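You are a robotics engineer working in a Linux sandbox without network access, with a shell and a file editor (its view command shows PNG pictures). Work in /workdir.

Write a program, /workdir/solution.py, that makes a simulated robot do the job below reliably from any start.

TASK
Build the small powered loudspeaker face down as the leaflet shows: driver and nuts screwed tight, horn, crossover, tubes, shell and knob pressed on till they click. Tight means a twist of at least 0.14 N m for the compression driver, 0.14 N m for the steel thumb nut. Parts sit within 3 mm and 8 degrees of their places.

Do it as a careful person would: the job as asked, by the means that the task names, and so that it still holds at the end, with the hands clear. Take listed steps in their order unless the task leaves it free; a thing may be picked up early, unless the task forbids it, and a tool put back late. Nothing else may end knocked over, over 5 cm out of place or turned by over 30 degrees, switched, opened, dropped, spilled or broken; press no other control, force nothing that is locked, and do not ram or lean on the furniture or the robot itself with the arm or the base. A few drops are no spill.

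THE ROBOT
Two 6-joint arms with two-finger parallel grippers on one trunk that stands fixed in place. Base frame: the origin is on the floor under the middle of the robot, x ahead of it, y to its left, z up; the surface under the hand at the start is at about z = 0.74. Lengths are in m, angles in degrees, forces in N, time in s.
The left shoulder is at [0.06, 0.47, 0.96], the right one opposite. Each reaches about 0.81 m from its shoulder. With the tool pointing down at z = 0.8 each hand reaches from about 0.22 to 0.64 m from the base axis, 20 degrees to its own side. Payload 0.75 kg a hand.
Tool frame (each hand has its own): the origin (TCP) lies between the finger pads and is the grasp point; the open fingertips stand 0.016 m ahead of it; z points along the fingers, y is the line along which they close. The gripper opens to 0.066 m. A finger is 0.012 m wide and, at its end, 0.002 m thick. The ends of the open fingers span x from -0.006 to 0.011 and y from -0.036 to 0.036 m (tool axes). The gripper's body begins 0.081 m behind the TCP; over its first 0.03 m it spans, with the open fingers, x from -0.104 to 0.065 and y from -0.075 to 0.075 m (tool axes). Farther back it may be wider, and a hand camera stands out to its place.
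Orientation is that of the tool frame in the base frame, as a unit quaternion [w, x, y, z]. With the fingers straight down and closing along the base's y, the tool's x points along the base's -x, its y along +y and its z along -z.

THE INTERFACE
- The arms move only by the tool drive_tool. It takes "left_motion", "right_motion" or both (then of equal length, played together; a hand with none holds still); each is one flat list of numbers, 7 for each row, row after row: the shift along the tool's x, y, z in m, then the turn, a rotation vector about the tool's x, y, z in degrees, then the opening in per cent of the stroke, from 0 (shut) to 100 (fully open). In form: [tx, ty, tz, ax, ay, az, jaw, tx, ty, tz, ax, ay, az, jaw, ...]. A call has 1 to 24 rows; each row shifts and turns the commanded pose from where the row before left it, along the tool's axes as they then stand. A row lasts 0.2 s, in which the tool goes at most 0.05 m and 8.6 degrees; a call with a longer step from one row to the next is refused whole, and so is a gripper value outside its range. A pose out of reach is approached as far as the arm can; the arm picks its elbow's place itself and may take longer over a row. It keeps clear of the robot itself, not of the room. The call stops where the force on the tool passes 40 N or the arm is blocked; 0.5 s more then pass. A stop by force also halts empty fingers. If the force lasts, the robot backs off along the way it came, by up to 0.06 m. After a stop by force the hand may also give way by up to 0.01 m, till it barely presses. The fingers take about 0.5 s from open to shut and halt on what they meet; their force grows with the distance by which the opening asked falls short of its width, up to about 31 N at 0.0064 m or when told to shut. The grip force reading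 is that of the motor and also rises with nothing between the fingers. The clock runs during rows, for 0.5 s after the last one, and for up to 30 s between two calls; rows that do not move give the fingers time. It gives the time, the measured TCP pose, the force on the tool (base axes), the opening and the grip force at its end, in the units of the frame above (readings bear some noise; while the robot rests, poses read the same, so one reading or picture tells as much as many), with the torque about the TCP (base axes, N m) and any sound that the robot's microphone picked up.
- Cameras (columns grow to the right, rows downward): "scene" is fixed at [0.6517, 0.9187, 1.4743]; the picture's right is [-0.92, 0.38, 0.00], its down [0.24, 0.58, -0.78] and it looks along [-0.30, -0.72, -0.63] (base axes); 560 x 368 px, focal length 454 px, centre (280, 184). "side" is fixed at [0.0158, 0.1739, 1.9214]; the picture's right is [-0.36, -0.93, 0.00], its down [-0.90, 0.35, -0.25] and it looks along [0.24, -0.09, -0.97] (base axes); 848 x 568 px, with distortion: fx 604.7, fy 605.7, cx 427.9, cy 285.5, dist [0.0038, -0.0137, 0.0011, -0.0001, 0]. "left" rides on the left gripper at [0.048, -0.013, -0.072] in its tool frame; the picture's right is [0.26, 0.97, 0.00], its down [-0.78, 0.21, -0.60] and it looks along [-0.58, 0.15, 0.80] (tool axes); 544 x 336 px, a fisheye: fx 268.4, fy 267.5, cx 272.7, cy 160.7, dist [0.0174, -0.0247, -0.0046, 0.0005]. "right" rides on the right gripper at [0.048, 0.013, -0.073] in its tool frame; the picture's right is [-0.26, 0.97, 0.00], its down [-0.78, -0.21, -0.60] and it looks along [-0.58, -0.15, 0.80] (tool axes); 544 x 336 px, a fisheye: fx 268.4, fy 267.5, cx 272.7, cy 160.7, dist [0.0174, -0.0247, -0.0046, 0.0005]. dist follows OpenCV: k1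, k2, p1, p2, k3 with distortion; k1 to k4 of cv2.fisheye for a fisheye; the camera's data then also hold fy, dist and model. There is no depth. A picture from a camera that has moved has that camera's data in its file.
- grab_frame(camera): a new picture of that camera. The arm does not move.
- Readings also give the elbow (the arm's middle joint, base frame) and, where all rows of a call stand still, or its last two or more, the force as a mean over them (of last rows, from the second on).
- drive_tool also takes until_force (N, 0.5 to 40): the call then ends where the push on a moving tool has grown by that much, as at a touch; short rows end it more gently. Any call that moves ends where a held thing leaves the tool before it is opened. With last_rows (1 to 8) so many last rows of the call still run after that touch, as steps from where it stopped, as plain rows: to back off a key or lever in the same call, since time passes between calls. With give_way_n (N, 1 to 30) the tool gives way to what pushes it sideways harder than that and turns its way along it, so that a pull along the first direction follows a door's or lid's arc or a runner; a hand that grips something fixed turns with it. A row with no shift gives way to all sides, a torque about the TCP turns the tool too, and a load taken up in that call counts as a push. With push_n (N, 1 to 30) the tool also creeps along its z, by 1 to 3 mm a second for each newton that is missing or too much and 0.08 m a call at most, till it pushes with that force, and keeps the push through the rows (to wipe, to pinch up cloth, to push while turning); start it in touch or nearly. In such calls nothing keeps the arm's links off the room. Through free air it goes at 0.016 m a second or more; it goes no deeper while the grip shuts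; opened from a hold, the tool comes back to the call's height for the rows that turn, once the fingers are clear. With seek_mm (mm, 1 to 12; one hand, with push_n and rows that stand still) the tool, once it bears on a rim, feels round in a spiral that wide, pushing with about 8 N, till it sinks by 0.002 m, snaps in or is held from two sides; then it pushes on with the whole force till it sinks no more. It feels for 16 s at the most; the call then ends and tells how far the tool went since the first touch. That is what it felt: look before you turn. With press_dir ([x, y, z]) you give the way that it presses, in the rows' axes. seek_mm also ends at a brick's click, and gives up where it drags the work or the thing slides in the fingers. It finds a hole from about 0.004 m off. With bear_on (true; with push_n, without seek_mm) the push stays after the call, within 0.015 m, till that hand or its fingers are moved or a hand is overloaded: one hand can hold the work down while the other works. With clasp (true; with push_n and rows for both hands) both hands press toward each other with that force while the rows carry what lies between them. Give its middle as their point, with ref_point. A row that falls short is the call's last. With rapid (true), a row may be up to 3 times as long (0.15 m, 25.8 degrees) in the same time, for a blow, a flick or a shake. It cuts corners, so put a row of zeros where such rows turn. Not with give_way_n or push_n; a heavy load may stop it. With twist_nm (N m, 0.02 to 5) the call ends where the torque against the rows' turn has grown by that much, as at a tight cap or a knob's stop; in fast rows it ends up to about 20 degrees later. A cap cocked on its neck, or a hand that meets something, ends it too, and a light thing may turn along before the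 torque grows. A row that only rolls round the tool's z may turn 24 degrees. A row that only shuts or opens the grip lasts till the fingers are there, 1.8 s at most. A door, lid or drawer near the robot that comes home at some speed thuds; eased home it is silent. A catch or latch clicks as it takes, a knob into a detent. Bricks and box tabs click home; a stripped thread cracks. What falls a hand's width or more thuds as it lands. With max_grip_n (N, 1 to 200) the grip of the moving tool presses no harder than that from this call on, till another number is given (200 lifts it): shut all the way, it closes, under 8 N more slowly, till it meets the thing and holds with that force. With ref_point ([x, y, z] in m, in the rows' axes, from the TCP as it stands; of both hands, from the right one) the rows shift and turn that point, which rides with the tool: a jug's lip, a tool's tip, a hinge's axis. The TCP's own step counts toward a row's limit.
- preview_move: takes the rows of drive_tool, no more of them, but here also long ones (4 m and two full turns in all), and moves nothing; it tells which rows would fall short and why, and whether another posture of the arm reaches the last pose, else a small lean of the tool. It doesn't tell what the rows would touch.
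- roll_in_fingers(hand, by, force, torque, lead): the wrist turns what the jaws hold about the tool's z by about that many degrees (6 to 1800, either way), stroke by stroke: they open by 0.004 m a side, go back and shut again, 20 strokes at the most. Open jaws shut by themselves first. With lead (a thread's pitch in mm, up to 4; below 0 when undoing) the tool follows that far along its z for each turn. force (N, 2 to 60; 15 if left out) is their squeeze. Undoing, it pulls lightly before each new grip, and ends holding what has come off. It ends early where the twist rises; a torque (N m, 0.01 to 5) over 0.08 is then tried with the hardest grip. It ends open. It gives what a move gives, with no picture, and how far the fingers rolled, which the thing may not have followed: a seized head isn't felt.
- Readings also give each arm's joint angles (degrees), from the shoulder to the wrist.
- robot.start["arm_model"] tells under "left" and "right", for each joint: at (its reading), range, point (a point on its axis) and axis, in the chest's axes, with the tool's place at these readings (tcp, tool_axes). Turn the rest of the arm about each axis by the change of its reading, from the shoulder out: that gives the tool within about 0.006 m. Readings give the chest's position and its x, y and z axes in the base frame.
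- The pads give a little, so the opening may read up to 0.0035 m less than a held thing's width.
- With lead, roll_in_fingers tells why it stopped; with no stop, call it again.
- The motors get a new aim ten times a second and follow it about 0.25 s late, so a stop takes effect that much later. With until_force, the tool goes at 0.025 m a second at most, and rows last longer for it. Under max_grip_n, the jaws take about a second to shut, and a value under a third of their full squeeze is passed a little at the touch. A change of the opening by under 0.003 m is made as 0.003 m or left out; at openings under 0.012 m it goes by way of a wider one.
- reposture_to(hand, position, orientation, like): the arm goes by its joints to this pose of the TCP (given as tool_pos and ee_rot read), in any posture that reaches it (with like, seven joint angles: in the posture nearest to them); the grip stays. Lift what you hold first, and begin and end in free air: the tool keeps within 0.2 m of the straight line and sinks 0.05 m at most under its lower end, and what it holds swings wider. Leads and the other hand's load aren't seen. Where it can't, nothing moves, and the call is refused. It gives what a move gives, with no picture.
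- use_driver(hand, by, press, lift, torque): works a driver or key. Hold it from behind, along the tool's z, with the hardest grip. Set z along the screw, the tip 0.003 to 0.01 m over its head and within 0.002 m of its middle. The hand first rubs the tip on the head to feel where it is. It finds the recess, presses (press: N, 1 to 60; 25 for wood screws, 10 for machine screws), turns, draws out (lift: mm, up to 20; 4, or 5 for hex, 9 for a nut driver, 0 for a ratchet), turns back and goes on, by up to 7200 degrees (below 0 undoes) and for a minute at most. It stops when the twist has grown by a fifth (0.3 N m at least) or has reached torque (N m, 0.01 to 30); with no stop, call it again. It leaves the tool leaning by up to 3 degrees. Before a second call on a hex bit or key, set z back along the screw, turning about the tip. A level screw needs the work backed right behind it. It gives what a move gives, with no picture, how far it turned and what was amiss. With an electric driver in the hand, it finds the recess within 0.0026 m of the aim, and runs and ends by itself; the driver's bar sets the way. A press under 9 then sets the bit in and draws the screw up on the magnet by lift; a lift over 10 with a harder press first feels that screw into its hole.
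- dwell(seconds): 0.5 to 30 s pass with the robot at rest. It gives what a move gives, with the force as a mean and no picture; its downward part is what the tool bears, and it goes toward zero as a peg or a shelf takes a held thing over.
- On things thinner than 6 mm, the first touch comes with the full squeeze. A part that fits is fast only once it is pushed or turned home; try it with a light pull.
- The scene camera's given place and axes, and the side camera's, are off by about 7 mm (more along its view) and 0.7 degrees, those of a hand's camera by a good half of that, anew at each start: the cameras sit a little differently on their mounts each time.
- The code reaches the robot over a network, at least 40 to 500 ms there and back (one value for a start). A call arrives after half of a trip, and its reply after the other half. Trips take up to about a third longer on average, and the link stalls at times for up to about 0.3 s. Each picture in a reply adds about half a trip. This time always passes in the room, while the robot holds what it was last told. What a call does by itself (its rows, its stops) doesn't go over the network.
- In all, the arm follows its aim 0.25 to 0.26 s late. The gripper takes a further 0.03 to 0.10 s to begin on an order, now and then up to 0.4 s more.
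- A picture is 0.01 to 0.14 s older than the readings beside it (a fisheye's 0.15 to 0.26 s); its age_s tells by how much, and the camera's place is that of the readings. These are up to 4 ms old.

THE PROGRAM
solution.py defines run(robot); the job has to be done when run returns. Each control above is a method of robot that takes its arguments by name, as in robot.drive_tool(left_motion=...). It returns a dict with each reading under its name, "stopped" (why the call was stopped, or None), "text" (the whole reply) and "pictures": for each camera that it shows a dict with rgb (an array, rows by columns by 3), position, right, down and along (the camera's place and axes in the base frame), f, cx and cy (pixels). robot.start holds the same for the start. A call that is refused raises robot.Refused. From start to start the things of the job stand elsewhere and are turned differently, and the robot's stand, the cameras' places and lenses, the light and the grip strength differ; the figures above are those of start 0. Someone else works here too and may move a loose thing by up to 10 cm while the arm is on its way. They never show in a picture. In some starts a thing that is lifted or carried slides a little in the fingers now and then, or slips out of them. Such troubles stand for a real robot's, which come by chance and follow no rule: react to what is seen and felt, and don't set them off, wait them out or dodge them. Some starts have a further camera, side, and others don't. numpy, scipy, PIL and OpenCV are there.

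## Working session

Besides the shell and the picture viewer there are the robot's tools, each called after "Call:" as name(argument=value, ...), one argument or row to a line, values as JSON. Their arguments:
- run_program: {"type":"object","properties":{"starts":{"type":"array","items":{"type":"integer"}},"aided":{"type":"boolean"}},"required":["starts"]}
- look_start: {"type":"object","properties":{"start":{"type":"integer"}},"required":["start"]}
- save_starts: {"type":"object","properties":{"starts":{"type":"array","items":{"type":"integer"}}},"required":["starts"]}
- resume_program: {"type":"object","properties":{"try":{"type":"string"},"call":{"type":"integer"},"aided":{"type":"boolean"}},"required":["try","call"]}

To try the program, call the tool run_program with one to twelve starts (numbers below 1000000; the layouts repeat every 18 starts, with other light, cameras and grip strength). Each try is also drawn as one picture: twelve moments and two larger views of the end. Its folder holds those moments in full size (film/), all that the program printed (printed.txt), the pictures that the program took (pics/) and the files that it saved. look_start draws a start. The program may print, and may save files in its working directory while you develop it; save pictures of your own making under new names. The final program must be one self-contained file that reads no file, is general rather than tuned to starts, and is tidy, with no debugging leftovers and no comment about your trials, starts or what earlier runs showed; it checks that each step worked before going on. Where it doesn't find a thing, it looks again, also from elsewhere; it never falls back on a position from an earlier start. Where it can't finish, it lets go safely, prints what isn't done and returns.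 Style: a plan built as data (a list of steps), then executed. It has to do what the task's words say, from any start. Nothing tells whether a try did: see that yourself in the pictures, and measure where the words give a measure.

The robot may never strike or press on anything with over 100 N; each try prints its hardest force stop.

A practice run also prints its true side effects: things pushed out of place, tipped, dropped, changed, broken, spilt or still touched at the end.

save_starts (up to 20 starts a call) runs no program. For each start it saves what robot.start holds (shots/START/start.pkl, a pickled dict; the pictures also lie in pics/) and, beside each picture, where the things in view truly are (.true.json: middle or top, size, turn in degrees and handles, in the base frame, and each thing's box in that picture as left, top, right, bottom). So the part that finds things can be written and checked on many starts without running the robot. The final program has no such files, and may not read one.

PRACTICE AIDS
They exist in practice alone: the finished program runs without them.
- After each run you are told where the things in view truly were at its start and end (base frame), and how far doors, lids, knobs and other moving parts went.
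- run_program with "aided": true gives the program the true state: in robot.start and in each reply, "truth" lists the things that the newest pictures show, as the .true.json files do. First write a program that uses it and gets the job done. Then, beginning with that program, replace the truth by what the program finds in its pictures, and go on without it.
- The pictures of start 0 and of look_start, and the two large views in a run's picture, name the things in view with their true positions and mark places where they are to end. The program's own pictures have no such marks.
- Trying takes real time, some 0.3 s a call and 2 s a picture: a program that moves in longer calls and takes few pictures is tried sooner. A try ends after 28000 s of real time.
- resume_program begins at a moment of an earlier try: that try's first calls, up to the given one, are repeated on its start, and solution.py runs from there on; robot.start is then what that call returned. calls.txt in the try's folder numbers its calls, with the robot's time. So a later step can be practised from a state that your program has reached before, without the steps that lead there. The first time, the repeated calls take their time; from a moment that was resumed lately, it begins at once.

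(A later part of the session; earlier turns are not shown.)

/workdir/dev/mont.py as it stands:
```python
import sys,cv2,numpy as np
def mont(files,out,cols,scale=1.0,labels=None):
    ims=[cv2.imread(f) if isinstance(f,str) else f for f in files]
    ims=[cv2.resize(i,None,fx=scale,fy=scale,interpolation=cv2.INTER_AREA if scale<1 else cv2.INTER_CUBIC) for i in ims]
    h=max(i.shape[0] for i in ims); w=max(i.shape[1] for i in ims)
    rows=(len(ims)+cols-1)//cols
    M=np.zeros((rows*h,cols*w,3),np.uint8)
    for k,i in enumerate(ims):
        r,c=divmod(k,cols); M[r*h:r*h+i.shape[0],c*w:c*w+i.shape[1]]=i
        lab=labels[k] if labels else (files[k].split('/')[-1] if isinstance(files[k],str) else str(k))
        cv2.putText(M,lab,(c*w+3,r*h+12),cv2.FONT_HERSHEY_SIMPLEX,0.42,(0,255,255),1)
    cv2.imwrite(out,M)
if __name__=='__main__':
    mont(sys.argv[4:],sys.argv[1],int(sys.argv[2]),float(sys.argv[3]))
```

View /workdir/runs/026_start120/film.png

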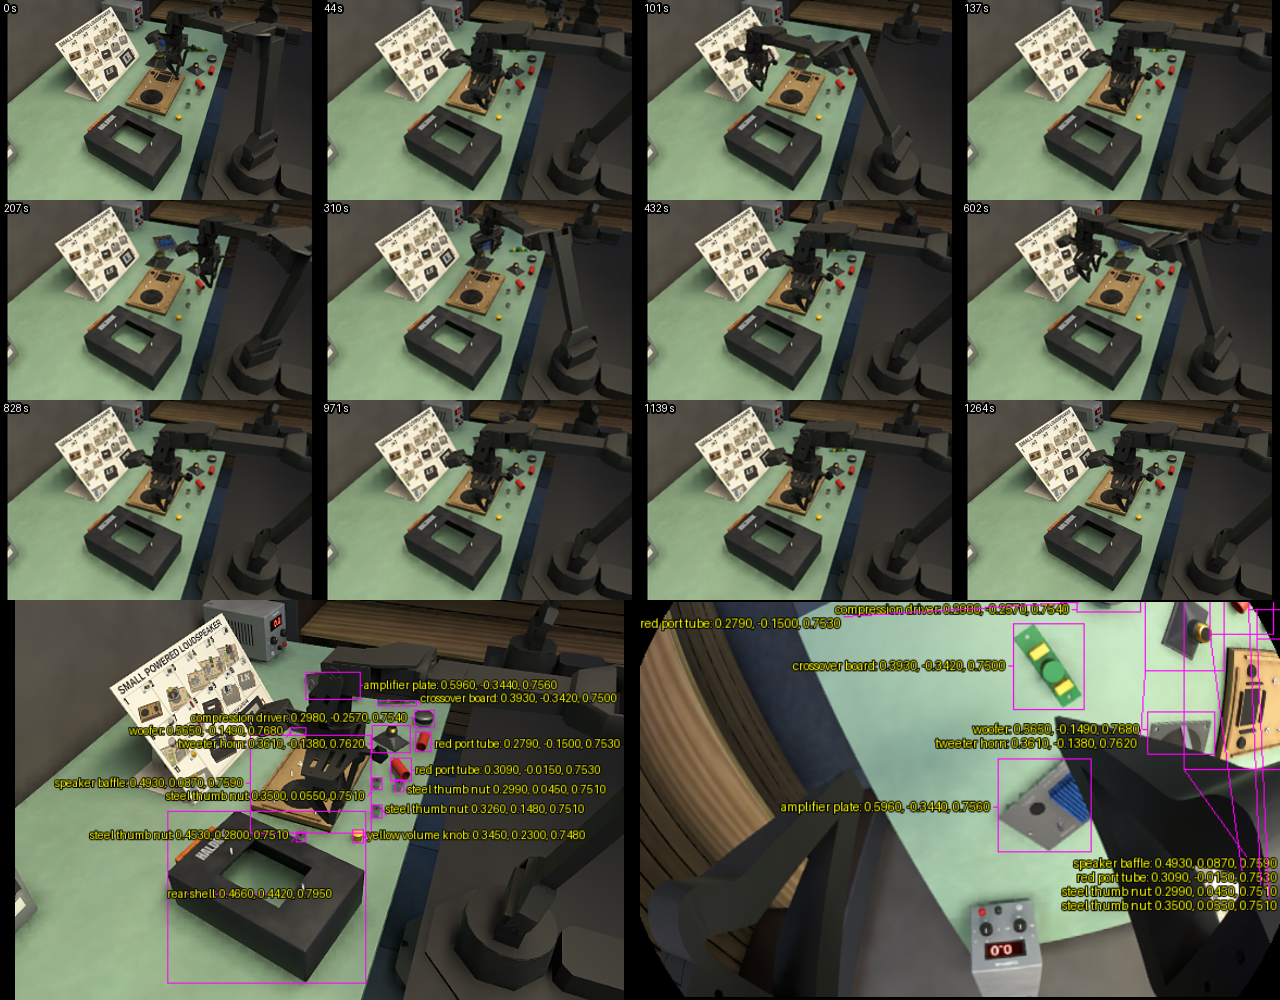

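```bash
cd /workdir
ls runs/026_start120 runs/026_start120/pics | head -30; head -20 runs/026_start120/calls.txt | cut -c1-300; cat src/i_room.py src/ia_survey.py
```

```text
runs/026_start120:
calls.txt
film
film.png
pics
printed.txt
solution.py

runs/026_start120/pics:
000_left.json
000_left.png
000_right.json
000_right.png
000_scene.json
000_scene.png
000_side.json
000_side.png
005_left.json
005_left.png
008_left.json
008_left.png
010_left.json
010_left.png
013_left.json
013_left.png
015_left.json
015_left.png
018_left.json
018_left.png
023_right.json
1 4.0 s drive_tool
2 9.7 s drive_tool
3 11.2 s drive_tool
4 11.4 s grab_frame
5 14.8 s drive_tool
6 15.0 s grab_frame
7 18.0 s drive_tool
8 18.1 s grab_frame
9 21.0 s drive_tool
10 21.1 s grab_frame
11 24.1 s drive_tool
12 24.3 s grab_frame
13 27.3 s drive_tool
14 27.4 s grab_frame
15 31.4 s drive_tool
16 37.0 s drive_tool
17 37.8 s drive_tool
18 38.0 s grab_frame
19 43.6 s drive_tool
20 44.5 s drive_tool
# ---------------------------------------------------------------- room

CELL = 2 * MM
CORNER, CELLS = np.array([-0.1, -0.9]), (560, 900)
STAND_FRONT, STAND_TOP, TALL = 0.18, 0.833, 0.99
HAND_BODY = Shape().box("finger", -19.5, 0, 169, 150, -140, -81).cone("finger", 0, 0, 45, -240, -140)
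HAND_CAMERA = Shape().box("finger", 0, 0, 30, 30, -30, 1)


def cells_of(points):
    index = np.rint((points[..., :2] - CORNER) / CELL).astype(int)
    return np.clip(index[..., 0], 0, CELLS[0] - 1), np.clip(index[..., 1], 0, CELLS[1] - 1)


def disc(radius):
    return cv2.getStructuringElement(cv2.MORPH_ELLIPSE, (2 * round(radius / CELL) + 1,) * 2)


def hand_cloud(arm, opening):
    """Points on the hand in the tool frame."""
    finger = FINGER.skin(4 * MM) + (0, opening / 2, 0)
    body = HAND_BODY.skin(10 * MM)
    body = body[(body[:, 2] > -0.082) | (np.hypot(body[:, 0], body[:, 1]) > 0.04)]
    return np.vstack([finger, finger * (1, -1, 1), body, apply(arm.mount, HAND_CAMERA.skin(6 * MM))])


class Relief:
    """Heights of things over the table, seen from above."""

    def __init__(self, bodies, ground=None):
        self.heights = np.full(CELLS, TABLE, np.float32) if ground is None else ground.copy()
        for shape, place in bodies:
            points = apply(place, shape.skin(1.9 * MM))
            np.maximum.at(self.heights, cells_of(points), points[:, 2].astype(np.float32))
        self.grown = {}

    def clearance(self, places, cloud, margin):
        """Least height of a cloud of points, at each of the places, over all within the margin beside it."""
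        if margin not in self.grown:
            self.grown[margin] = cv2.dilate(self.heights, disc(margin))
        places = np.reshape(places, (-1, 4, 4))
        result = np.zeros(len(places))
        for first in range(0, len(places), 64):
            points = apply_all(places[first:first + 64], cloud)
            result[first:first + 64] = (points[..., 2] - self.grown[margin][cells_of(points)]).min(1)
        return result

    def crowding(self, places, cloud):
        """A cost for coming near things; infinite for touching them."""
        places = np.reshape(places, (-1, 4, 4))
        cost, near = np.zeros(len(places)), np.arange(len(places))
        for margin, price in ((12 * MM, 1.0), (8 * MM, 3.0), (4 * MM, np.inf)):
            near = near[self.clearance(places[near], cloud, margin) < 2.5 * MM]
            cost[near] = price
        return cost


class Room:
    """Where the table top is, and how high all is that is no part of the job."""

    def __init__(self, things):
        self.things = things
        self.top, self.ground = np.ones(CELLS, bool), np.full(CELLS, TALL, np.float32)

    def furnish(self, top, heights):
        self.top, self.ground = top, heights.astype(np.float32)
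        self.ground[:round((STAND_FRONT - CORNER[0]) / CELL)] = STAND_TOP

    def open_top(self):
        """The table top, well off all that is tall."""
        return self.top & (cv2.dilate(self.ground, disc(0.04)) < TALL - MM)

    def relief(self, but=None, ghosts=()):
        """The relief without one thing, and with bodies that are yet to come."""
        return Relief([*((t.shape, t.pose()) for t in self.things if but not in (t, t.root())), *ghosts], self.ground)

    def free(self, relief):
        """Distance of each cell from all that is not bare table."""
        bare = self.top & (cv2.dilate(relief.heights, disc(CELL)) < TABLE + MM)
        return cv2.distanceTransform(bare.astype(np.uint8), cv2.DIST_L2, 5) * CELL
# ---------------------------------------------------------------- finding things

# Log of red and of blue over green, less those of the table, and their spreads.
HUES = {
    "table": (0, 0, 0.04, 0.04), "neutral": (0.16, 0.14, 0.06, 0.06), "wood": (0.37, -0.21, 0.07, 0.07),
    "yellow": (0.27, -0.6, 0.1, 0.22), "red": (1.0, 0, 0.28, 0.1), "orange": (0.68, -0.39, 0.13, 0.15),
    "blue": (-0.32, 0.65, 0.17, 0.17), "green": (-0.38, -0.25, 0.18, 0.1),
}
LOOKS = [*HUES, "dark", "drab", "as expected", "not drab"]
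ALIKE = {"brass": "yellow", "copper": "yellow", "black": "dark", "shell": "drab", "finger": "dark"}
LOOK_OF = np.array([LOOKS.index(ALIKE.get(m, m if m in HUES else "neutral")) for m in MATERIALS])
DRAB, EXPECTED, NOT_DRAB = range(len(LOOKS) - 3, len(LOOKS))
PLOT, LAYER, BORDER, FAR_ABOVE = 4 * MM, 6 * MM, 56, 20.0
PLOTS = np.stack(np.meshgrid(np.arange(0.16, 0.9, PLOT), np.arange(-0.78, 0.78, PLOT), indexing="ij"), -1)


def looks_of(picture):
    """How far each square of four pixels has each look, and whether it tells anything."""
    rgb, usable = (cv2.resize(image, None, fx=0.5, fy=0.5, interpolation=cv2.INTER_AREA)
                   for image in (picture.smooth, picture.usable))
    logs = np.log(rgb + 8)
    hue, light, burnt = logs[..., ::2] - logs[..., 1:2], logs.max(-1), rgb.max(-1) > 250
    greenish = (np.abs(hue + (0.19, 0.15)) < (0.12, 0.11)).all(-1) & (light > np.percentile(light, 90) - 0.7)
    clean = greenish & ~burnt
    hue = hue - (np.median(hue[clean], 0) if clean.sum() > 120 else (-0.18, -0.15))
    mat = (greenish | burnt).astype(np.float32) + 1e-4
    level = cv2.blur(cv2.blur(light * mat, (31, 31)), (31, 31)) / cv2.blur(cv2.blur(mat, (31, 31)), (31, 31))
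    odds = np.stack([(1 + (np.square((hue[..., 0] - r) / dr) + np.square((hue[..., 1] - b) / db)) / 4) ** -3
                     / np.sqrt(dr * db) for r, b, dr, db in HUES.values()], -1)
    dark = 1 / (1 + np.exp(np.minimum((light - level + 0.65) / 0.12, 20)))
    odds[..., 0] *= 1 - dark
    odds /= odds.sum(-1, keepdims=True)
    looks = np.dstack([odds, dark, np.maximum(odds[..., 1], dark)]).astype(np.float32)
    return looks, ~(burnt & (level > np.log(245))) & (usable > 0)


def template(bodies):
    """Groups of points on the top of bodies and round them, each with its look and its weight."""
    span = int(max(np.abs(apply(place, shape.corners)[:, :2]).max() for shape, place in bodies) / PLOT) + 4
    flat = (np.indices((2 * span + 1,) * 2).reshape(2, -1).T - span) * PLOT
    rays = unit(np.c_[flat, np.full(len(flat), -FAR_ABOVE)])
    depth, material, _ = cast_all([(shape, lifted(place, -FAR_ABOVE)) for shape, place in bodies], rays)
    inside = np.isfinite(depth)
    top = np.where(inside, FAR_ABOVE + depth * rays[:, 2], -1).astype(np.float32)
    beside = cv2.dilate(top.reshape(2 * span + 1, -1), np.ones((5, 5))).ravel()
    chance, groups, ring = np.random.default_rng(0), [], ~inside & (beside > -1)

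    def add(look, chosen, heights, count, weight):
        groups.append((look, chance.permutation(np.c_[flat, heights][chosen])[:count], weight))

    for look in np.unique(LOOK_OF[material[inside]]):
        chosen = inside & (LOOK_OF[material] == look)
        if chosen.sum() > max(5, 0.015 * inside.sum()):
            add(look, chosen, top, 100 if look == DRAB else 40, 1.0)
    if top.max() > 0.08:
        add(NOT_DRAB, ring, beside, 100, 1.0)
        return groups
    for quarter in range(4):
        chosen = ring & (flat @ about("z", 90 * quarter)[:2, :2] >= 0).all(1)
        add(EXPECTED, chosen, 0 * beside, 15, 0.11)
        add(EXPECTED, chosen, beside, 15, 0.11)
    return groups


def placed(bodies, place):
    return [(shape, place @ own) for shape, own in bodies]


class Survey:
    """Pictures from known places, laid over each other on level planes above the table."""

    def __init__(self, pictures, things):
        self.pictures, self.things, self.layers, self.evidence = pictures, things, {}, []
        for picture in pictures:
            looks, telling = looks_of(picture)
            rows, columns = np.indices(telling.shape) * 2 + 0.5
            rays = picture.rays(np.stack([columns, rows], -1).reshape(-1, 2))
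            material = cast_all(self.known(picture), rays)[1].reshape(rows.shape)
            telling &= cv2.dilate((material == MATERIALS.index("finger")).astype(np.uint8), np.ones((5, 5))) == 0
            expected = np.take_along_axis(looks, LOOK_OF[material][..., None], -1)
            evidence = np.dstack([looks * (1 - expected * (material > 0)[..., None]), expected, np.ones_like(expected)])
            self.evidence.append((evidence * telling[..., None]).astype(np.float32))

    def known(self, picture):
        return picture.fingers + placed([(thing.shape, thing.pose()) for thing in self.things], inverse(picture.pose))

    def layer(self, number):
        """The share of each look at each plot, so many layers over the table."""
        if number not in self.layers:
            total = np.zeros((*PLOTS.shape[:2], len(LOOKS)), np.float32)
            points = np.dstack([PLOTS, np.full(PLOTS.shape[:2], TABLE + number * LAYER)])
            for picture, evidence in zip(self.pictures, self.evidence):
                seen = apply(inverse(picture.pose), points)
                weight = (0.35 ** 2 / np.square(seen).sum(-1, keepdims=True)) ** 1.5
                pixels = picture.project(seen).astype(np.float32) / 2 - 0.25
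                total += cv2.remap(evidence, pixels, None, cv2.INTER_LINEAR) * weight
            shares = (total + 0.1 * 0.02) / (total[..., -1:] + 0.02)
            shares[..., DRAB] **= 4
            shares[..., NOT_DRAB] = 1 - shares[..., DRAB]
            self.layers[number] = np.pad(shares.transpose(2, 0, 1), ((0, 0), (BORDER, BORDER), (BORDER, BORDER)))
        return self.layers[number]

    def scores(self, groups, place):
        """How well a template fits, at each plot, when it is turned and raised by a pose."""
        product = np.ones(PLOTS.shape[:2], np.float32)
        for look, points, weight in groups:
            offsets = np.rint(apply(place, points) / (PLOT, PLOT, LAYER)).astype(int)
            share = sum(self.layer(k)[look, BORDER + i:, BORDER + j:][:len(product), :product.shape[1]]
                        for i, j, k in offsets) / len(offsets)
            product *= (0.1 + 0.9 * share) ** weight
        return product ** (1 / sum(group[2] for group in groups))

    def guesses(self, bodies, rest, floor=0.0, allowed=True):
        """The likeliest poses of bodies with their scores, best first; a rest is a pose with its distinct yaws."""
        (place, yaws), groups = rest, template(placed(bodies, rest[0]))
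        scores = np.array([self.scores(groups, flat_pose(0, 0, floor, yaw)) for yaw in yaws])
        best = (scores.max(0) * allowed).astype(np.float32)
        peaks = map(tuple, np.argwhere((best >= cv2.dilate(best, np.ones((7, 7)))) & (best > 0.3)))
        return [(float(best[i, j]), flat_pose(*PLOTS[i, j], TABLE + floor, yaws[scores[:, i, j].argmax()]) @ place)
                for i, j in sorted(peaks, key=lambda peak: -best[peak])[:8]]

    def score(self, bodies, place):
        i, j = np.maximum(np.rint((place[:2, 3] - PLOTS[0, 0]) / PLOT).astype(int), 1)
        groups = template(placed(bodies, pose((0, 0, place[2, 3] - TABLE), place[:3, :3])))
        return float(self.scores(groups, np.eye(4))[i - 1:i + 2, j - 1:j + 2].max(initial=0))

    def confirm(self, bodies, place):
        """Fits bodies to the pictures that show most of them; gives the share of their edges shown, and their pose."""
        pivot, views, steps, supports = pose(place[:3, 3]), [], [], []
        doubt = 3 + 15 * bodies[0][0].size

        def moved(step):
            return pivot @ nudge(step) @ inverse(pivot) @ place

        for picture in self.pictures:
            others = self.known(picture)
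            edges = [Edges(picture, *body, others, 8) for body in placed(bodies, inverse(picture.pose) @ place)]
            views.append((sum(e.weight.sum() for e in edges), picture, others))
        views.sort(key=lambda view: -view[0])
        for weight, picture, others in views[:4]:
            fit = Fit(picture, lambda step: placed(bodies, inverse(picture.pose) @ moved(step)), others,
                      np.diag(spread_of((doubt, doubt, 1.5), (1, 1, 5)) ** 2), 3.0)
            if weight > 0.4 * views[0][0] and fit.settle():
                steps.append(fit.values * (1, 1, 0, 0, 0, 1))
                supports.append(fit.support())
        if not steps:
            return 0.0, place
        return float(np.mean(sorted(supports)[-3:])), moved(np.average(steps, 0, np.square(supports) + 1e-6))

    def chart(self, room):
        """Marks the table top in the room, and as tall all that is on it and is no part of the job."""
        plots = ((np.dstack(np.indices(CELLS)) * CELL + CORNER - PLOTS[0, 0]) / PLOT + BORDER)[..., ::-1]
        table, expected = (cv2.remap(self.layer(0)[look], plots.astype(np.float32), None, cv2.INTER_LINEAR)
                           for look in (0, EXPECTED))
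        table = cv2.morphologyEx((table > 0.6).astype(np.uint8), cv2.MORPH_OPEN, disc(0.02))
        top = cv2.fillConvexPoly(np.zeros_like(table), cv2.convexHull(cv2.findNonZero(table)), 1)
        parts = np.zeros_like(table)
        for thing in self.things:
            cells = np.stack(cells_of(apply(thing.pose(), thing.shape.corners))[::-1], 1)
            cv2.fillConvexPoly(parts, cv2.convexHull(cells.astype(np.int32)), 1)
        strange = np.maximum.accumulate(top, 0) & (expected < 0.4) & (cv2.dilate(parts, disc(0.02)) == 0)
        strange = cv2.morphologyEx(strange.astype(np.uint8), cv2.MORPH_OPEN, disc(0.02)) > 0
        room.furnish((top > 0) & ~strange, np.where(strange, TALL, TABLE))
```

```bash
cd /workdir && cat dev/harness.py && cat dev/build.py | head -40 && cat src/h_eyes.py
```

```text
"""dev harness: logging wrapper, truth helpers"""
from lib import *
NAMES={'speaker baffle':'baffle','woofer':'woofer','amplifier plate':'amplifier','tweeter horn':'horn','compression driver':'driver','crossover board':'crossover','steel thumb nut':'nut','yellow volume knob':'knob','red port tube':'tube','rear shell':'shell'}
def true_pose(t):
    x,y,z=t['centre']; n=NAMES[t['name']]
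    if n=='tube' and t['tilt']>45: return flat_pose(x,y,z,t['yaw'])@pose(rotation=about('x',90))@pose((0,0,-.0275))
    T=flat_pose(x,y,t['foot_top_z'][0] if t['foot_top_z'][0]>.742 else .74,t['yaw'])
    return T@pose((-.015,0,0)) if n=='shell' else T
def start_truth(s):
    th={}
    for c in('side','scene','left','right'):
        for t in json.load(open(f'/workdir/shots/{s%18}/pics/000_{c}.true.json'))['things']:
            if t['name'] in NAMES: th[(t['name'],tuple(t['centre']))]=t
    return [(NAMES[t['name']],true_pose(t)) for t in th.values()]
def start_no(): return int(os.getcwd().split('start')[-1].split('_')[0])
def truth_of(rep):
    t=rep.get('truth') or []
    return t['things'] if isinstance(t,dict) else t
LOG=None
def log(*a):
    global LOG
    if LOG is None: LOG=open('log.txt','a')
    print(*a,file=LOG,flush=True)
import re,signal
LIMIT=[2100]
def _dog(*a): raise RuntimeError('watchdog')
try: signal.signal(signal.SIGVTALRM,_dog)
except ValueError: pass
def extra(text):
    return ' | '.join(l for l in text.split('\n') if l and not re.match(r'(stopped in|left_|right_|chest|clock|left joints allow|right joints allow|truth)',l))[:600]
class Rec:
    def __init__(s,robot,n=0):
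        s.r=robot; s.log=[]; s.start=robot.start; s.Refused=robot.Refused; s.n=n; s.truth=truth_of(robot.start)
    def __getattr__(s,name):
        if name.startswith('__'): raise AttributeError(name)
        def f(**kw):
            signal.setitimer(signal.ITIMER_VIRTUAL,0)
            if s.n>LIMIT[0]: raise RuntimeError('call limit')
            r=getattr(s.r,name)(**kw); s.n+=1; signal.setitimer(signal.ITIMER_VIRTUAL,200)
            if name=='grab_frame':
                with open('calls.pkl','ab') as fh: pickle.dump((s.n,name,kw,{'pictures':r['pictures'],'truth':truth_of(r)}),fh)
            else:
                with open('calls.pkl','ab') as fh: pickle.dump((s.n,name,kw,{k:v for k,v in r.items() if k not in('pictures','truth')},[(a.load,a.pushing) for a in getattr(s,'arms',[])]),fh)
            if name=='grab_frame': s.truth=truth_of(r)
            else:
                h=kw.get('hand') or ('left' if 'left_motion' in kw else 'right')
                o={k:(len(v)//7 if k.endswith('motion') else np.round(v,2).tolist() if not isinstance(v,str) else v) for k,v in kw.items()}
                log(f"  #{s.n} t={r.get('clock')} {name} {o} pos={r.get(h+'_tool_pos')} F={r.get(h+'_wrist_force')} M={r.get(h+'_moment')} w={r.get(h+'_grip_width')} g={r.get(h+'_finger_force')} {'STOP '+str(r['stopped']) if r['stopped'] else ''} {extra(r['text'])}")
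            return r
        return f
def fmt(T): 
    return f"({T[0,3]*1e3:.1f},{T[1,3]*1e3:.1f},{T[2,3]*1e3:.1f}) yaw {yaw_of(T):.1f} tilt {angle_between(T[:3,2],UP):.1f}"
def true_room(room,things):
    b=[t for t in things if t.kind=='baffle'][0].pose()
    X,Y=np.meshgrid(CORNER[0]+CELL*np.arange(CELLS[0]),CORNER[1]+CELL*np.arange(CELLS[1]),indexing='ij')
    room.top=(X>max(b[0,3]-.26,.19))&(X<b[0,3]+.3)&(Y>-.54)&(Y<.66)
    lx=b[0,3]+.19
    room.ground=np.maximum(room.ground,np.where((X>lx)&(abs(Y-b[1,3])<.28),np.minimum(.745+(X-lx)*1.4,1.01),0)).astype(np.float32)
    room.top&=room.ground<.741
def show_room(room,f=None,extra=()):
    h=room.relief().heights; im=cv2.applyColorMap(np.clip((h-.74)/.13*255,0,255).astype(np.uint8),cv2.COLORMAP_TURBO)
    im[(h<.741)&room.top]=(200,230,200)
    for t,T in extra:
        p=apply(T,outline_of(t)); im[cells_of(p)]=0; cv2.polylines(im,[cv2.convexHull(np.stack(cells_of(p)[::-1],1).astype(np.int32))],True,(0,0,0))
    im=im[130:450,150:800][::-1,::-1].copy()
    if f: cv2.imwrite(f,im)
    return im

def rel(a,b): return (step_of(inverse(a)@b)*[1e3,1e3,1e3,57.3,57.3,57.3]).round(1)
def versus(robot,t):
    """estimate minus truth: x,y,z(foot),yaw, true tilt"""
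    c=[u for u in getattr(robot,'truth',[]) if NAMES.get(u['name'])==t.kind]
    if not c: return ''
    T=t.pose(); P=apply(T,t.shape.corners); mid=apply(T,(t.shape.corners.min(0)+t.shape.corners.max(0))/2)
    u=min(c,key=lambda u:norm(mid-u['centre'])); d=(mid-u['centre'])*1e3; h=HANDLING[t.kind]
    return f"[{d[0]:.0f},{d[1]:.0f},{d[2]:.0f}"+(f",{wrap(yaw_of(T)-u['yaw'],360/h.turns):.0f}d" if h.turns<ROUND else '')+(f" tilt {angle_between(T[:3,2],UP):.0f}/{u['tilt']}" if u['tilt'] not in(0,90) or t.parent is not None and not isinstance(t.parent,Thing) else '')+']'
_absorb=Eyes.absorb
def absorb(self,arm,picture,*a,**k):
    t=time.process_time(); r=_absorb(self,arm,picture,*a,**k); n=getattr(self.robot,'n',0)
    os.makedirs('fit',exist_ok=True); cv2.imwrite(f'fit/{n:04d}_{arm.hand}.jpg',draw(picture,r.seen.values()),[cv2.IMWRITE_JPEG_QUALITY,85])
    pickle.dump((arm.hand,arm.camera(),arm.pose(),arm.opening,[(u.kind,u.pose(),u is arm.held,u.parent is not None) for u in self.things],getattr(self.robot,'truth',[]),picture.data),open(f'fit/{n:04d}.pkl','wb'))
    log(f"  #{n} look {arm.hand} {time.process_time()-t:.1f}s",' '.join(f'{t.kind[:4]}:{e.support():.2f}/{e.weight.sum():.0f}{versus(self.robot,t)}' for t,e in r.seen.items()))
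    return r
Eyes.absorb=absorb
def brief(v):
    if isinstance(v,Leg): return f'Leg({v.arm.hand} {v.thing.kind} tilt {angle_between(-(v.thing.pose()@v.twin@v.grip)[:3,2],UP):.0f} from {fmt(v.thing.pose())} to {fmt(v.goal)} cost {v.cost:.1f} last={v.last})'
    if isinstance(v,Arm): return v.hand
    if isinstance(v,Thing): return v.kind
    if isinstance(v,Step): return v.name
    if isinstance(v,list) and v and isinstance(v[0],Step): return v[0].name
    if isinstance(v,np.ndarray) and v.shape==(4,4): return fmt(v)
    if isinstance(v,(float,int,str)): return str(v)
    return '_'
def trace(cls,*names):
    for name in names:
        def wrapped(self,*a,_f=getattr(cls,name),_n=name,**k):
            log(f'{_n}',' '.join(brief(v) for v in a)); return _f(self,*a,**k)
        setattr(cls,name,wrapped)
Worker=Fitter; trace(Porter,'carry','lay','drag','restation','unblock'); trace(Scout,'take_stock'); trace(Fitter,'seat','screw','fit','press_on','release')
_let=Worker.let_go
def let_go(arm,parent,anchor,spread):
    log('let_go: held vs anchor',rel((parent.pose() if parent else np.eye(4))@anchor,arm.held.pose())); return _let(arm,parent,anchor,spread)
Porter.let_go=staticmethod(let_go)
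def holders(w): return (w.eyes,*w.arms)
def save(w,tag=''):
    r=w.eyes.robot; w.n=r.n; st=w.start; w.start=None
    for o in holders(w): o.robot=None
    pickle.dump(w,open(f'cp{r.n}.pkl','wb')); log('CHECKPOINT',r.n,tag)
    for o in holders(w): o.robot=r
    w.start=st
def restore(robot,f):
    w=pickle.load(open(f,'rb')); r=Rec(robot,w.n); r.arms=w.arms
    for o in holders(w): o.robot=r
    return w
_persist=Fitter.persist
def persist(self,action,steps):
    save(self,steps[0].name); return _persist(self,action,steps)
Fitter.persist=persist
def dev_run(robot,resume=None,until=None):
    """the whole job, or from a checkpoint; until = name of first step not to do"""
    import traceback
    try:
        if resume: w=restore(robot,resume)
        else:
            pickle.dump(dict(robot.start),open('start.pkl','wb')); r=Rec(robot); w=Fitter(r); r.arms=w.arms; w.take_over(); tr=start_truth(start_no()); E=[]
            for t in w.things:
                c=t.shape.corners.mean(0); d,T=min(((norm(apply(t.pose(),c)-apply(T,c)),T) for k,T in tr if k==t.kind),key=lambda x:x[0])
                E.append(f"{t.kind[:3]}{d*1e3:.0f}"+(f"/{wrap(yaw_of(t.pose())-yaw_of(T),360/t.handling.turns):.0f}" if t.handling.turns<ROUND else ''))
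            log('SURVEY',' '.join(E),[t.kind for t in w.missing]); show_room(w.room,'room.png')
        if until=='survey': return
        if not w.done and not w.placed: w.persist(w.restation,PLAN)
        for i,st in enumerate(PLAN):
            if st.name==until: break
            if st not in w.done: w.persist(w.fit,PLAN[i:])
        save(w,'end'); w.release()
        for a in w.arms: w.park(a)
        log('FINISHED',w.arms[0].reply['clock'],w.arms[1].reply['clock']); print('finished')
    except Exception: log('CRASH',traceback.format_exc()); print('crash')

_init=Picture.__init__
def init(self,data,room=None): _init(self,data,room or Room([])); self.data=data
Picture.__init__=init
class Frame: pass
def frames(run,only=None):
    fs=[f for f in sorted(glob.glob(f'/workdir/runs/{run}/fit/*.pkl')) if '0000' not in f]; ps=[f for f in sorted(glob.glob(f'/workdir/runs/{run}/pics/*.png')) if '/000_' not in f]
    for i,f in enumerate(fs):
        n=int(f[-8:-4])
        if only is not None and n not in only: continue
        d=pickle.load(open(f,'rb')); F=Frame(); F.n=n; F.run=run; F.hand,F.camera,F.tool,F.opening,F.things,F.truth=d[:6]
        F.picture=Picture(d[6]) if len(d)>6 else load(ps[i]); F.picture.pose=F.camera; v=inverse(F.camera); ap=pose((0,F.opening/2,0))
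        F.fingers=[(FINGER,v@F.tool@ap),(FINGER,v@F.tool@MIRROR@ap)]; F.bodies=[(k,v@T) for k,T,*_ in F.things]
        yield F
import lib; lib.log=lambda *a:log(*a); lib.rel=rel; lib.fmt=fmt
DROP=[0,None]
_follow=Arm.follow
DROPS={}
def follow(self,path,rest=0,**o):
    if DROP[0] and self.held and self.load and len(path)>9 and sys._getframe(3).f_code.co_name=='fly' and self.opening>.005:
        if DROP[1] is None: DROP[1]=np.random.default_rng(start_no())
        kind=self.held.kind; p=DROP[0] if self.held.handling.turns==ROUND else 2.5*DROP[0] if kind not in DROPS else 0
        if DROP[1].random()<p and sys._getframe(6).f_code.co_name!='release':
            DROPS[kind]=1; k=int(DROP[1].integers(4,min(len(path)-2,26))); d=self.drive; n=[0]
            def drive(rows,**oo):
                rows=[list(r) for r in rows]
                for i,r in enumerate(rows):
                    if n[0]+i>=k-2: r[6]=min(100*(self.width+.014)/STROKE,100)
                n[0]+=len(rows); return d(rows,**oo)
            self.brace(); self.drive=drive
            try: _follow(self,path[:k+1])
            finally: del self.drive
            log('INJECTED DROP',kind,fmt(self.held.pose())); self.aim_jaws(self.opening); self.still(2); return self.grip(0)
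    return _follow(self,path,rest,**o)
Arm.follow=follow
import fcntl,gc
def _locked(f):
    def g(*a,**k):
        with open(f'/tmp/heavy{os.getpid()//2%3}.lock','w') as fh:
            fcntl.flock(fh,fcntl.LOCK_EX); r=f(*a,**k); gc.collect(); return r
    return g
Scout.find_missing=_locked(Scout.find_missing); Scout.find_baffle=_locked(Scout.find_baffle)
"""build.py [dev]: write solution.py (self-contained), or the dev wrapper"""
import glob,re,sys,ast,collections
if 'dev' in sys.argv:
    open('/workdir/solution.py','w').write('''import os,sys
os.environ["OMP_NUM_THREADS"]=os.environ["OPENBLAS_NUM_THREADS"]="1"
sys.path.insert(0,'/workdir/dev')
from harness import *
def run(robot): dev_run(robot)
'''); sys.exit()
parts=[open('/workdir/dev/header.txt').read().rstrip('\n')+'\n']
body='\n\n\n'.join(''.join(l for l in open(f) if not re.match(r'\s*log\(',l)).strip('\n') for f in sorted(glob.glob('/workdir/src/*.py')))
text=parts[0]+'\n'+body+'\n'
open('/workdir/solution.py','w').write(text)
tree=ast.parse(text)
for i,l in enumerate(text.split('\n'),1):
    if len(l)>120: print('long',i,len(l),l.strip()[:50])
words=collections.Counter(re.findall(r'\w+',text))
for n in ast.walk(tree):
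    if isinstance(n,(ast.FunctionDef,ast.ClassDef)) and words[n.name]<2 and n.name not in('run','__init__','__len__'): print('unused',n.name)
    if isinstance(n,ast.Name) and isinstance(n.ctx,ast.Store) and words[n.id]<2: print('unused',n.id)
    if isinstance(n,ast.Attribute) and isinstance(n.ctx,ast.Store) and words[n.attr]<2: print('unused attr',n.attr)
    if isinstance(n,ast.FunctionDef):
        loads={m.id for m in ast.walk(n) if isinstance(m,ast.Name) and isinstance(m.ctx,ast.Load)}
        for m in ast.walk(n):
            if isinstance(m,ast.Name) and isinstance(m.ctx,ast.Store) and m.id not in loads and m.id!='_': print('unused local',n.name,m.id)
        for a in n.args.args:
            if a.arg not in loads and a.arg!='self': print('unused arg',n.name,a.arg)
print(len(text.split('\n')),'lines')
# ---------------------------------------------------------------- looking

POOR_MATCH, FAIR_MATCH, GOOD_MATCH = 0.33, 0.41, 0.5
CREEP_IN_HAND, CREEP_ON_TABLE = ((0.5, 0.1, 0.5), (0.2, 0.8, 0.2)), ((0.1, 0.1, 0), (0, 0, 0.05))


class HandPicture(Picture):
    """A picture of a hand camera, with the arm's reading and the edges that things should show in it."""

    def __init__(self, arm, reply, room):
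        super().__init__(reply["pictures"][arm.hand], room)
        self.arm, self.reading, self.pose, self.fingers, self.seen = arm, arm.reply, arm.camera(), [], {}

    @property
    def fresh(self):
        return self.reading is self.arm.reply

    def shows(self, thing, alone=False):
        """Share of the edges of a thing and of the parts on it that are there; -1 if too few are in view."""
        edges = [e for t, e in self.seen.items() if thing is (t if alone else t.root())]
        weight = sum(e.weight.sum() for e in edges)
        return sum(e.support() * e.weight.sum() for e in edges) / weight if weight > 8 else -1.0


class Eyes:
    """Takes pictures with the hand cameras and fits the belief to them."""

    def __init__(self, robot, belief, room):
        self.robot, self.belief, self.room, self.things = robot, belief, room, room.things

    def snap(self, arm, reply=None):
        """The hand camera's picture in a reply, or a new one."""
        arm.picture = HandPicture(arm, reply or self.robot.grab_frame(camera=arm.hand), self.room)
        return arm.picture

    @staticmethod
    def fingers(arm, values=None):
        tool = inverse(arm.camera_seat(values))
        apart = pose((0, arm.opening / 2, 0))
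        return [(FINGER, tool @ apart), (FINGER, tool @ MIRROR @ apart)]

    def in_view(self, arm, picture):
        camera = inverse(arm.camera())
        return [thing for thing in self.things
                if picture.sees(picture.project(apply(camera @ thing.pose(), thing.shape.corners))).any()]

    def fitter(self, arm, picture, group, others=(), looser=np.zeros(6)):
        """A fit of a group of things, or of the fingers if it is empty, and the values that it works on."""
        slot = np.unique([*arm.seat, *(i for thing in group for i in (*thing.slots(), *arm.slots()))])
        cov = self.belief.cov[np.ix_(slot, slot)]
        if group:
            own = np.searchsorted(slot, group[0].root().slot)
            cov[own, own] += looser ** 2
        camera = inverse(arm.camera())
        hiding = [(t.shape, camera @ t.pose()) for t in others] + (self.fingers(arm) if group else [])

        def bodies_of(step):
            values = self.belief.mean.copy()
            values[slot] += step
            view = inverse(arm.camera(values))
            return [(t.shape, view @ t.pose(values)) for t in group] or self.fingers(arm, values)

        return slot, Fit(picture, bodies_of, hiding, cov)

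    def find_seat(self, arm, picture):
        """Finds from the fingers how the camera sits on the hand."""
        slot, fit = self.fitter(arm, picture, [])
        results = []
        for offset in np.vstack([np.zeros(3), 4 * MM * np.eye(3), -4 * MM * np.eye(3)]):
            fit.x = np.linalg.solve(fit.root, np.r_[offset, 0, 0, 0])
            results.append((fit.refine((20, 10, 4, 2)).support(), fit.values, fit.cov))
        self.belief.revise(slot, *max(results, key=lambda result: result[0])[1:])

    def match(self, arm, picture, group, others, insist):
        """Fits a rigid group of things; if told to insist, also further off than they were thought to be."""
        slot, fit = self.fitter(arm, picture, group, others)
        if not fit.settle():
            return {}
        if insist and fit.support() < GOOD_MATCH and fit.weight() > 15:
            root = group[0].root()
            looser = spread_of(4, 8) if root.parent else spread_of((9, 9, 0), (0, 0, 5))
            _, wider = self.fitter(arm, picture, group, others, looser)
            least = max(POOR_MATCH, fit.support()) + 0.1
            if wider.settle() and wider.support() > least and wider.found() > 1.25 * fit.found():
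                self.belief.loosen(root.slot, looser)
                fit = wider
        if fit.support() > POOR_MATCH:
            self.belief.revise(slot, fit.values, fit.cov)
        return {thing: edges for thing, edges in zip(group, fit.edges) if edges.weight.sum() > 5}

    def absorb(self, arm, picture):
        """Fits the belief to a picture."""
        things, eye, groups, seen = self.in_view(arm, picture), arm.camera()[:3, 3], {}, {}
        for thing in things:
            groups.setdefault(thing.root(), []).append(thing)
        distance = {root: np.linalg.norm(apply(root.pose(), root.shape.corners) - eye, axis=1).min() for root in groups}
        size = {root: root.shape.size / distance[root] for root in groups}
        for rank, root in enumerate(sorted(groups, key=lambda root: (root is not arm.held, -size[root]))):
            if rank < 2 or distance[root] < 0.3 or rank < 6 and distance[root] < 0.45:
                root.loosen(*(CREEP_IN_HAND if root is arm.held else CREEP_ON_TABLE))
                others = [thing for thing in things if thing.root() is not root]
                seen.update(self.match(arm, picture, groups[root], others, distance[root] < 0.25))
        picture.pose, picture.fingers, picture.seen = arm.camera(), self.fingers(arm), seen
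        return picture

    def look(self, arm):
        return self.absorb(arm, self.snap(arm))

    def surplus(self, picture, thing, place):
        """By how much the edges that a thing would have near a place are more there than not."""
        view, pivot = inverse(picture.pose), pose(apply(place, thing.shape.corners.mean(0)))
        others = picture.fingers + [(t.shape, view @ t.pose()) for t in self.things if t is not thing]
        fit = Fit(picture, lambda step: [(thing.shape, view @ pivot @ nudge(step) @ inverse(pivot) @ place)], others,
                  np.diag(spread_of((2.5, 2.5, 1), (1, 1, 8)) ** 2), 2.0)
        return fit.found() - 0.5 * fit.weight() if fit.settle() else 0.0

    def review(self, pictures):
        """Fits the belief to earlier pictures."""
        for picture in pictures:
            now = picture.arm.reply
            picture.arm.note(picture.reading)
            self.absorb(picture.arm, picture)
            picture.arm.note(now)
```

```bash
cd /workdir && ls runs/026_start120/pics/*.png | head -60 | xargs -n1 basename | tr '\n' ' '; python3 dev/mont.py /tmp/m.png 4 0.6 $(ls runs/026_start120/pics/*.png | grep -v -e scene -e side | head -16)
```

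```text
000_left.png 000_right.png 000_scene.png 000_side.png 005_left.png 008_left.png 010_left.png 013_left.png 015_left.png 018_left.png 023_right.png 027_right.png 029_right.png 032_right.png 034_right.png 037_right.png 041_left.png 044_left.png 046_left.png 049_left.png 051_left.png 054_left.png 058_right.png 060_right.png 063_right.png 065_right.png 067_right.png 070_right.png 074_left.png 076_left.png 079_left.png 081_left.png 083_left.png 086_left.png 089_right.png 092_right.png 094_right.png 096_right.png 099_right.png 101_right.png 105_left.png 107_left.png 109_left.png 112_left.png 114_left.png 116_left.png 120_right.png 122_right.png 124_right.png 127_right.png 129_right.png 131_right.png 135_left.png 137_left.png 141_right.png 143_right.png 147_right.png 150_right.png 153_right.png 157_left.png 
```

View /tmp/m.png

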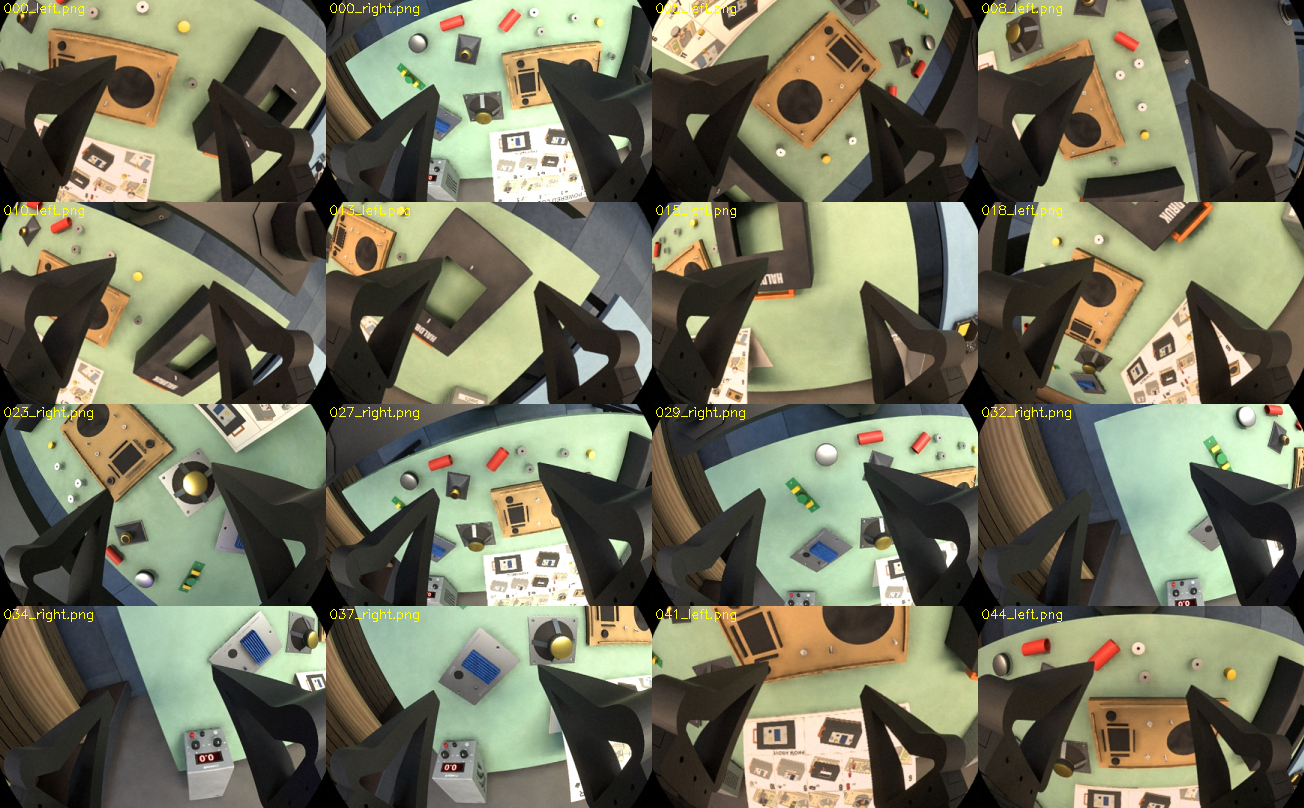

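```bash
cd /workdir && sed -n 1,75p src/d_vision.py; cat > /tmp/hue.py <<'E'
import glob,cv2,numpy as np,re
seen={}
for d in sorted(glob.glob('/workdir/runs/*_start*')+glob.glob('/workdir/shots/*')):
    s=int(re.findall(r'\d+$',d)[0]) if re.findall(r'\d+$',d) else None
    if s is None or s in seen: continue
    out=[]
    for h in('left','right'):
        fs=sorted(glob.glob(f'{d}/pics/*_{h}.png'))[:7]
        ms=[]
        for f in fs:
            im=cv2.resize(cv2.imread(f)[...,::-1].astype(np.float32),None,fx=.25,fy=.25,interpolation=cv2.INTER_AREA)
            L=np.log(im+8); hue=(L[...,::2]-L[...,1:2]); light=L.max(-1)
            ok=(light>np.percentile(light,90)-.7)&(im.max(-1)<250)&(hue.mean(-1)<-.07)
            H,e1,e2=np.histogram2d(*hue[ok].T,bins=100,range=[[-.8,.2],[-.8,.2]])
            H=cv2.GaussianBlur(H,(0,0),2); i,j=np.unravel_index(H.argmax(),H.shape); ms.append((e1[i]+.005,e2[j]+.005))
        if ms: out.append((np.median(ms,0),np.ptp(ms,axis=0)))
    if len(out)==2: seen[s]=out
for s,o in sorted(seen.items()):
    print(s,' | '.join(f'{m[0]:.2f} {m[1]:.2f} ({p[0]:.2f} {p[1]:.2f})' for m,p in o),'<<' if any(abs(m[0]+.19)>.09 or abs(m[1]+.15)>.08 for m,p in o) else '')
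E
python3 /tmp/hue.py | awk '/<</ || NR%6==0'
```

```text
# ---------------------------------------------------------------- pictures

class Picture:
    """One picture of a room, with its lens and the camera pose that came with it."""

    def __init__(self, data, room=None):
        self.rgb, self.room = np.asarray(data["rgb"], np.uint8), room
        self.smooth = cv2.GaussianBlur(self.rgb.astype(np.float32), (0, 0), 0.6)
        self.height, self.width = self.rgb.shape[:2]
        self.focal = np.array([data["f"], data.get("fy", data["f"])])
        self.centre = np.array([data["cx"], data["cy"]]) - 0.5
        self.fisheye = data.get("model") == "fisheye"
        self.dist = np.r_[data.get("dist", np.zeros(5))]
        u, _, vt = np.linalg.svd(np.c_[data["right"], data["down"], data["along"]])
        self.read = pose(data["position"], u @ vt)
        self.pose = self.read
        self.usable = np.ones((self.height, self.width), np.uint8)
        if self.fisheye:
            rows, columns = np.indices(self.usable.shape)
            self.usable[np.hypot(columns - self.centre[0], rows - self.centre[1]) > 0.5 * self.width - 4] = 0
        self.usable[:2] = self.usable[-2:] = self.usable[:, :2] = self.usable[:, -2:] = 0

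    def bend(self, r):
        """Distorted radius of the angle (fisheye) or tangent (other lenses) r."""
        k, s = self.dist, r * r
        return r * (1 + s * (k[0] + s * (k[1] + (s * (k[2] + s * k[3]) if self.fisheye else 0))))

    def project(self, points):
        """Pixels of points in the camera frame; far outside the picture for those behind it."""
        side = np.maximum(np.hypot(points[..., 0], points[..., 1]), 1e-9)
        angle = np.arctan2(side, points[..., 2])
        limit = 1.3 if self.fisheye else 0.9
        radius = self.bend(np.minimum(angle, limit) if self.fisheye else np.tan(np.minimum(angle, limit)))
        radius = radius + np.maximum(angle - limit, 0)
        return points[..., :2] * (radius / side)[..., None] * self.focal + self.centre

    def rays(self, pixels):
        flat = (np.asarray(pixels, float) - self.centre) / self.focal
        radius = np.maximum(np.linalg.norm(flat, axis=-1), 1e-9)
        r = np.minimum(radius, 1.3)
        for _ in range(5):
            r = np.minimum(r * radius / self.bend(r), 1.3)
        angle = r if self.fisheye else np.arctan(r)
        return np.concatenate([flat * (np.sin(angle) / radius)[..., None], np.cos(angle)[..., None]], -1)

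    def sample(self, image, pixels, how=cv2.INTER_LINEAR):
        grid = np.asarray(pixels, np.float32)
        if grid.size == 0:
            return np.zeros(grid.shape[:-1] + image.shape[2:], image.dtype)
        flat = grid.reshape(-1, 2)
        flat = np.pad(flat, ((0, -len(flat) % 512), (0, 0))).reshape(-1, 512, 2)
        values = cv2.remap(image, flat, None, how, borderMode=cv2.BORDER_CONSTANT)
        return values.reshape(-1, *image.shape[2:])[:grid.size // 2].reshape(grid.shape[:-1] + image.shape[2:])

    def sees(self, pixels):
        return self.sample(self.usable, pixels, cv2.INTER_NEAREST) > 0

    def backdrop(self, rays):
        """The material that rays end on when they miss all things."""
        eye, rays = self.pose[:3, 3], rays @ self.pose[:3, :3].T
        on_table = self.room.top[cells_of(eye + rays * (TABLE - eye[2]) / np.minimum(rays[:, 2:], -1e-3))]
        return np.where(on_table, MATERIALS.index("table"), MATERIALS.index("unknown"))


def cast_all(bodies, rays):
    """First hits of camera rays on bodies, which are pairs of a shape and its pose in the camera frame."""
    depth, material, face = np.full(len(rays), np.inf), np.zeros(len(rays), int), np.zeros(len(rays), int)
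    for shape, place in bodies:
        t, m, f = shape.cast(inverse(place)[:3, 3], rays @ place[:3, :3])
        nearer = t < depth
        depth[nearer], material[nearer], face[nearer] = t[nearer], m[nearer], f[nearer]
    return depth, material, face


class Edges:
3 -0.22 -0.09 (0.00 0.00) | -0.24 -0.06 (0.00 0.00) <<
5 -0.18 -0.16 (0.01 0.03) | -0.17 -0.16 (0.02 0.03) 
11 -0.19 -0.11 (0.01 0.01) | -0.20 -0.10 (0.03 0.04) 
13 -0.27 -0.07 (0.37 0.21) | -0.18 -0.12 (0.02 0.02) <<
17 -0.14 -0.17 (0.01 0.01) | -0.16 -0.11 (0.03 0.03) 
19 -0.17 -0.21 (0.00 0.00) | -0.30 -0.12 (0.00 0.00) <<
25 -0.24 -0.15 (0.01 0.01) | -0.22 -0.14 (0.01 0.04) 
30 -0.16 -0.28 (0.01 0.01) | -0.18 -0.21 (0.01 0.04) <<
31 -0.19 -0.11 (0.02 0.01) | -0.22 -0.09 (0.02 0.04) 
45 -0.18 -0.20 (0.01 0.01) | -0.15 -0.18 (0.03 0.03) 
57 -0.21 -0.09 (0.01 0.01) | -0.22 -0.07 (0.02 0.03) <<
58 -0.15 -0.20 (0.01 0.03) | -0.19 -0.15 (0.02 0.05) 
59 -0.22 -0.09 (0.01 0.01) | -0.22 -0.07 (0.01 0.03) <<
61 -0.12 -0.22 (0.02 0.03) | -0.09 -0.20 (0.03 0.05) <<
100 -0.20 -0.10 (0.01 0.01) | -0.22 -0.08 (0.02 0.04) 
101 -0.26 -0.12 (0.01 0.00) | -0.31 -0.07 (0.05 0.05) <<
106 -0.14 -0.17 (0.02 0.02) | -0.15 -0.12 (0.02 0.04) 
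109 -0.20 -0.10 (0.01 0.02) | -0.22 -0.07 (0.02 0.03) <<
112 -0.20 -0.09 (0.00 0.02) | -0.20 -0.09 (0.03 0.04) 
117 -0.15 -0.23 (0.01 0.02) | -0.18 -0.18 (0.03 0.06) <<
118 -0.22 -0.09 (0.02 0.00) | -0.23 -0.07 (0.05 0.04) <<
120 -0.04 -0.30 (0.01 0.02) | -0.16 -0.18 (0.02 0.06) <<
124 -0.21 -0.14 (0.01 0.02) | -0.22 -0.09 (0.02 0.04) 
127 -0.16 -0.21 (0.02 0.02) | -0.09 -0.21 (0.03 0.06) <<
```

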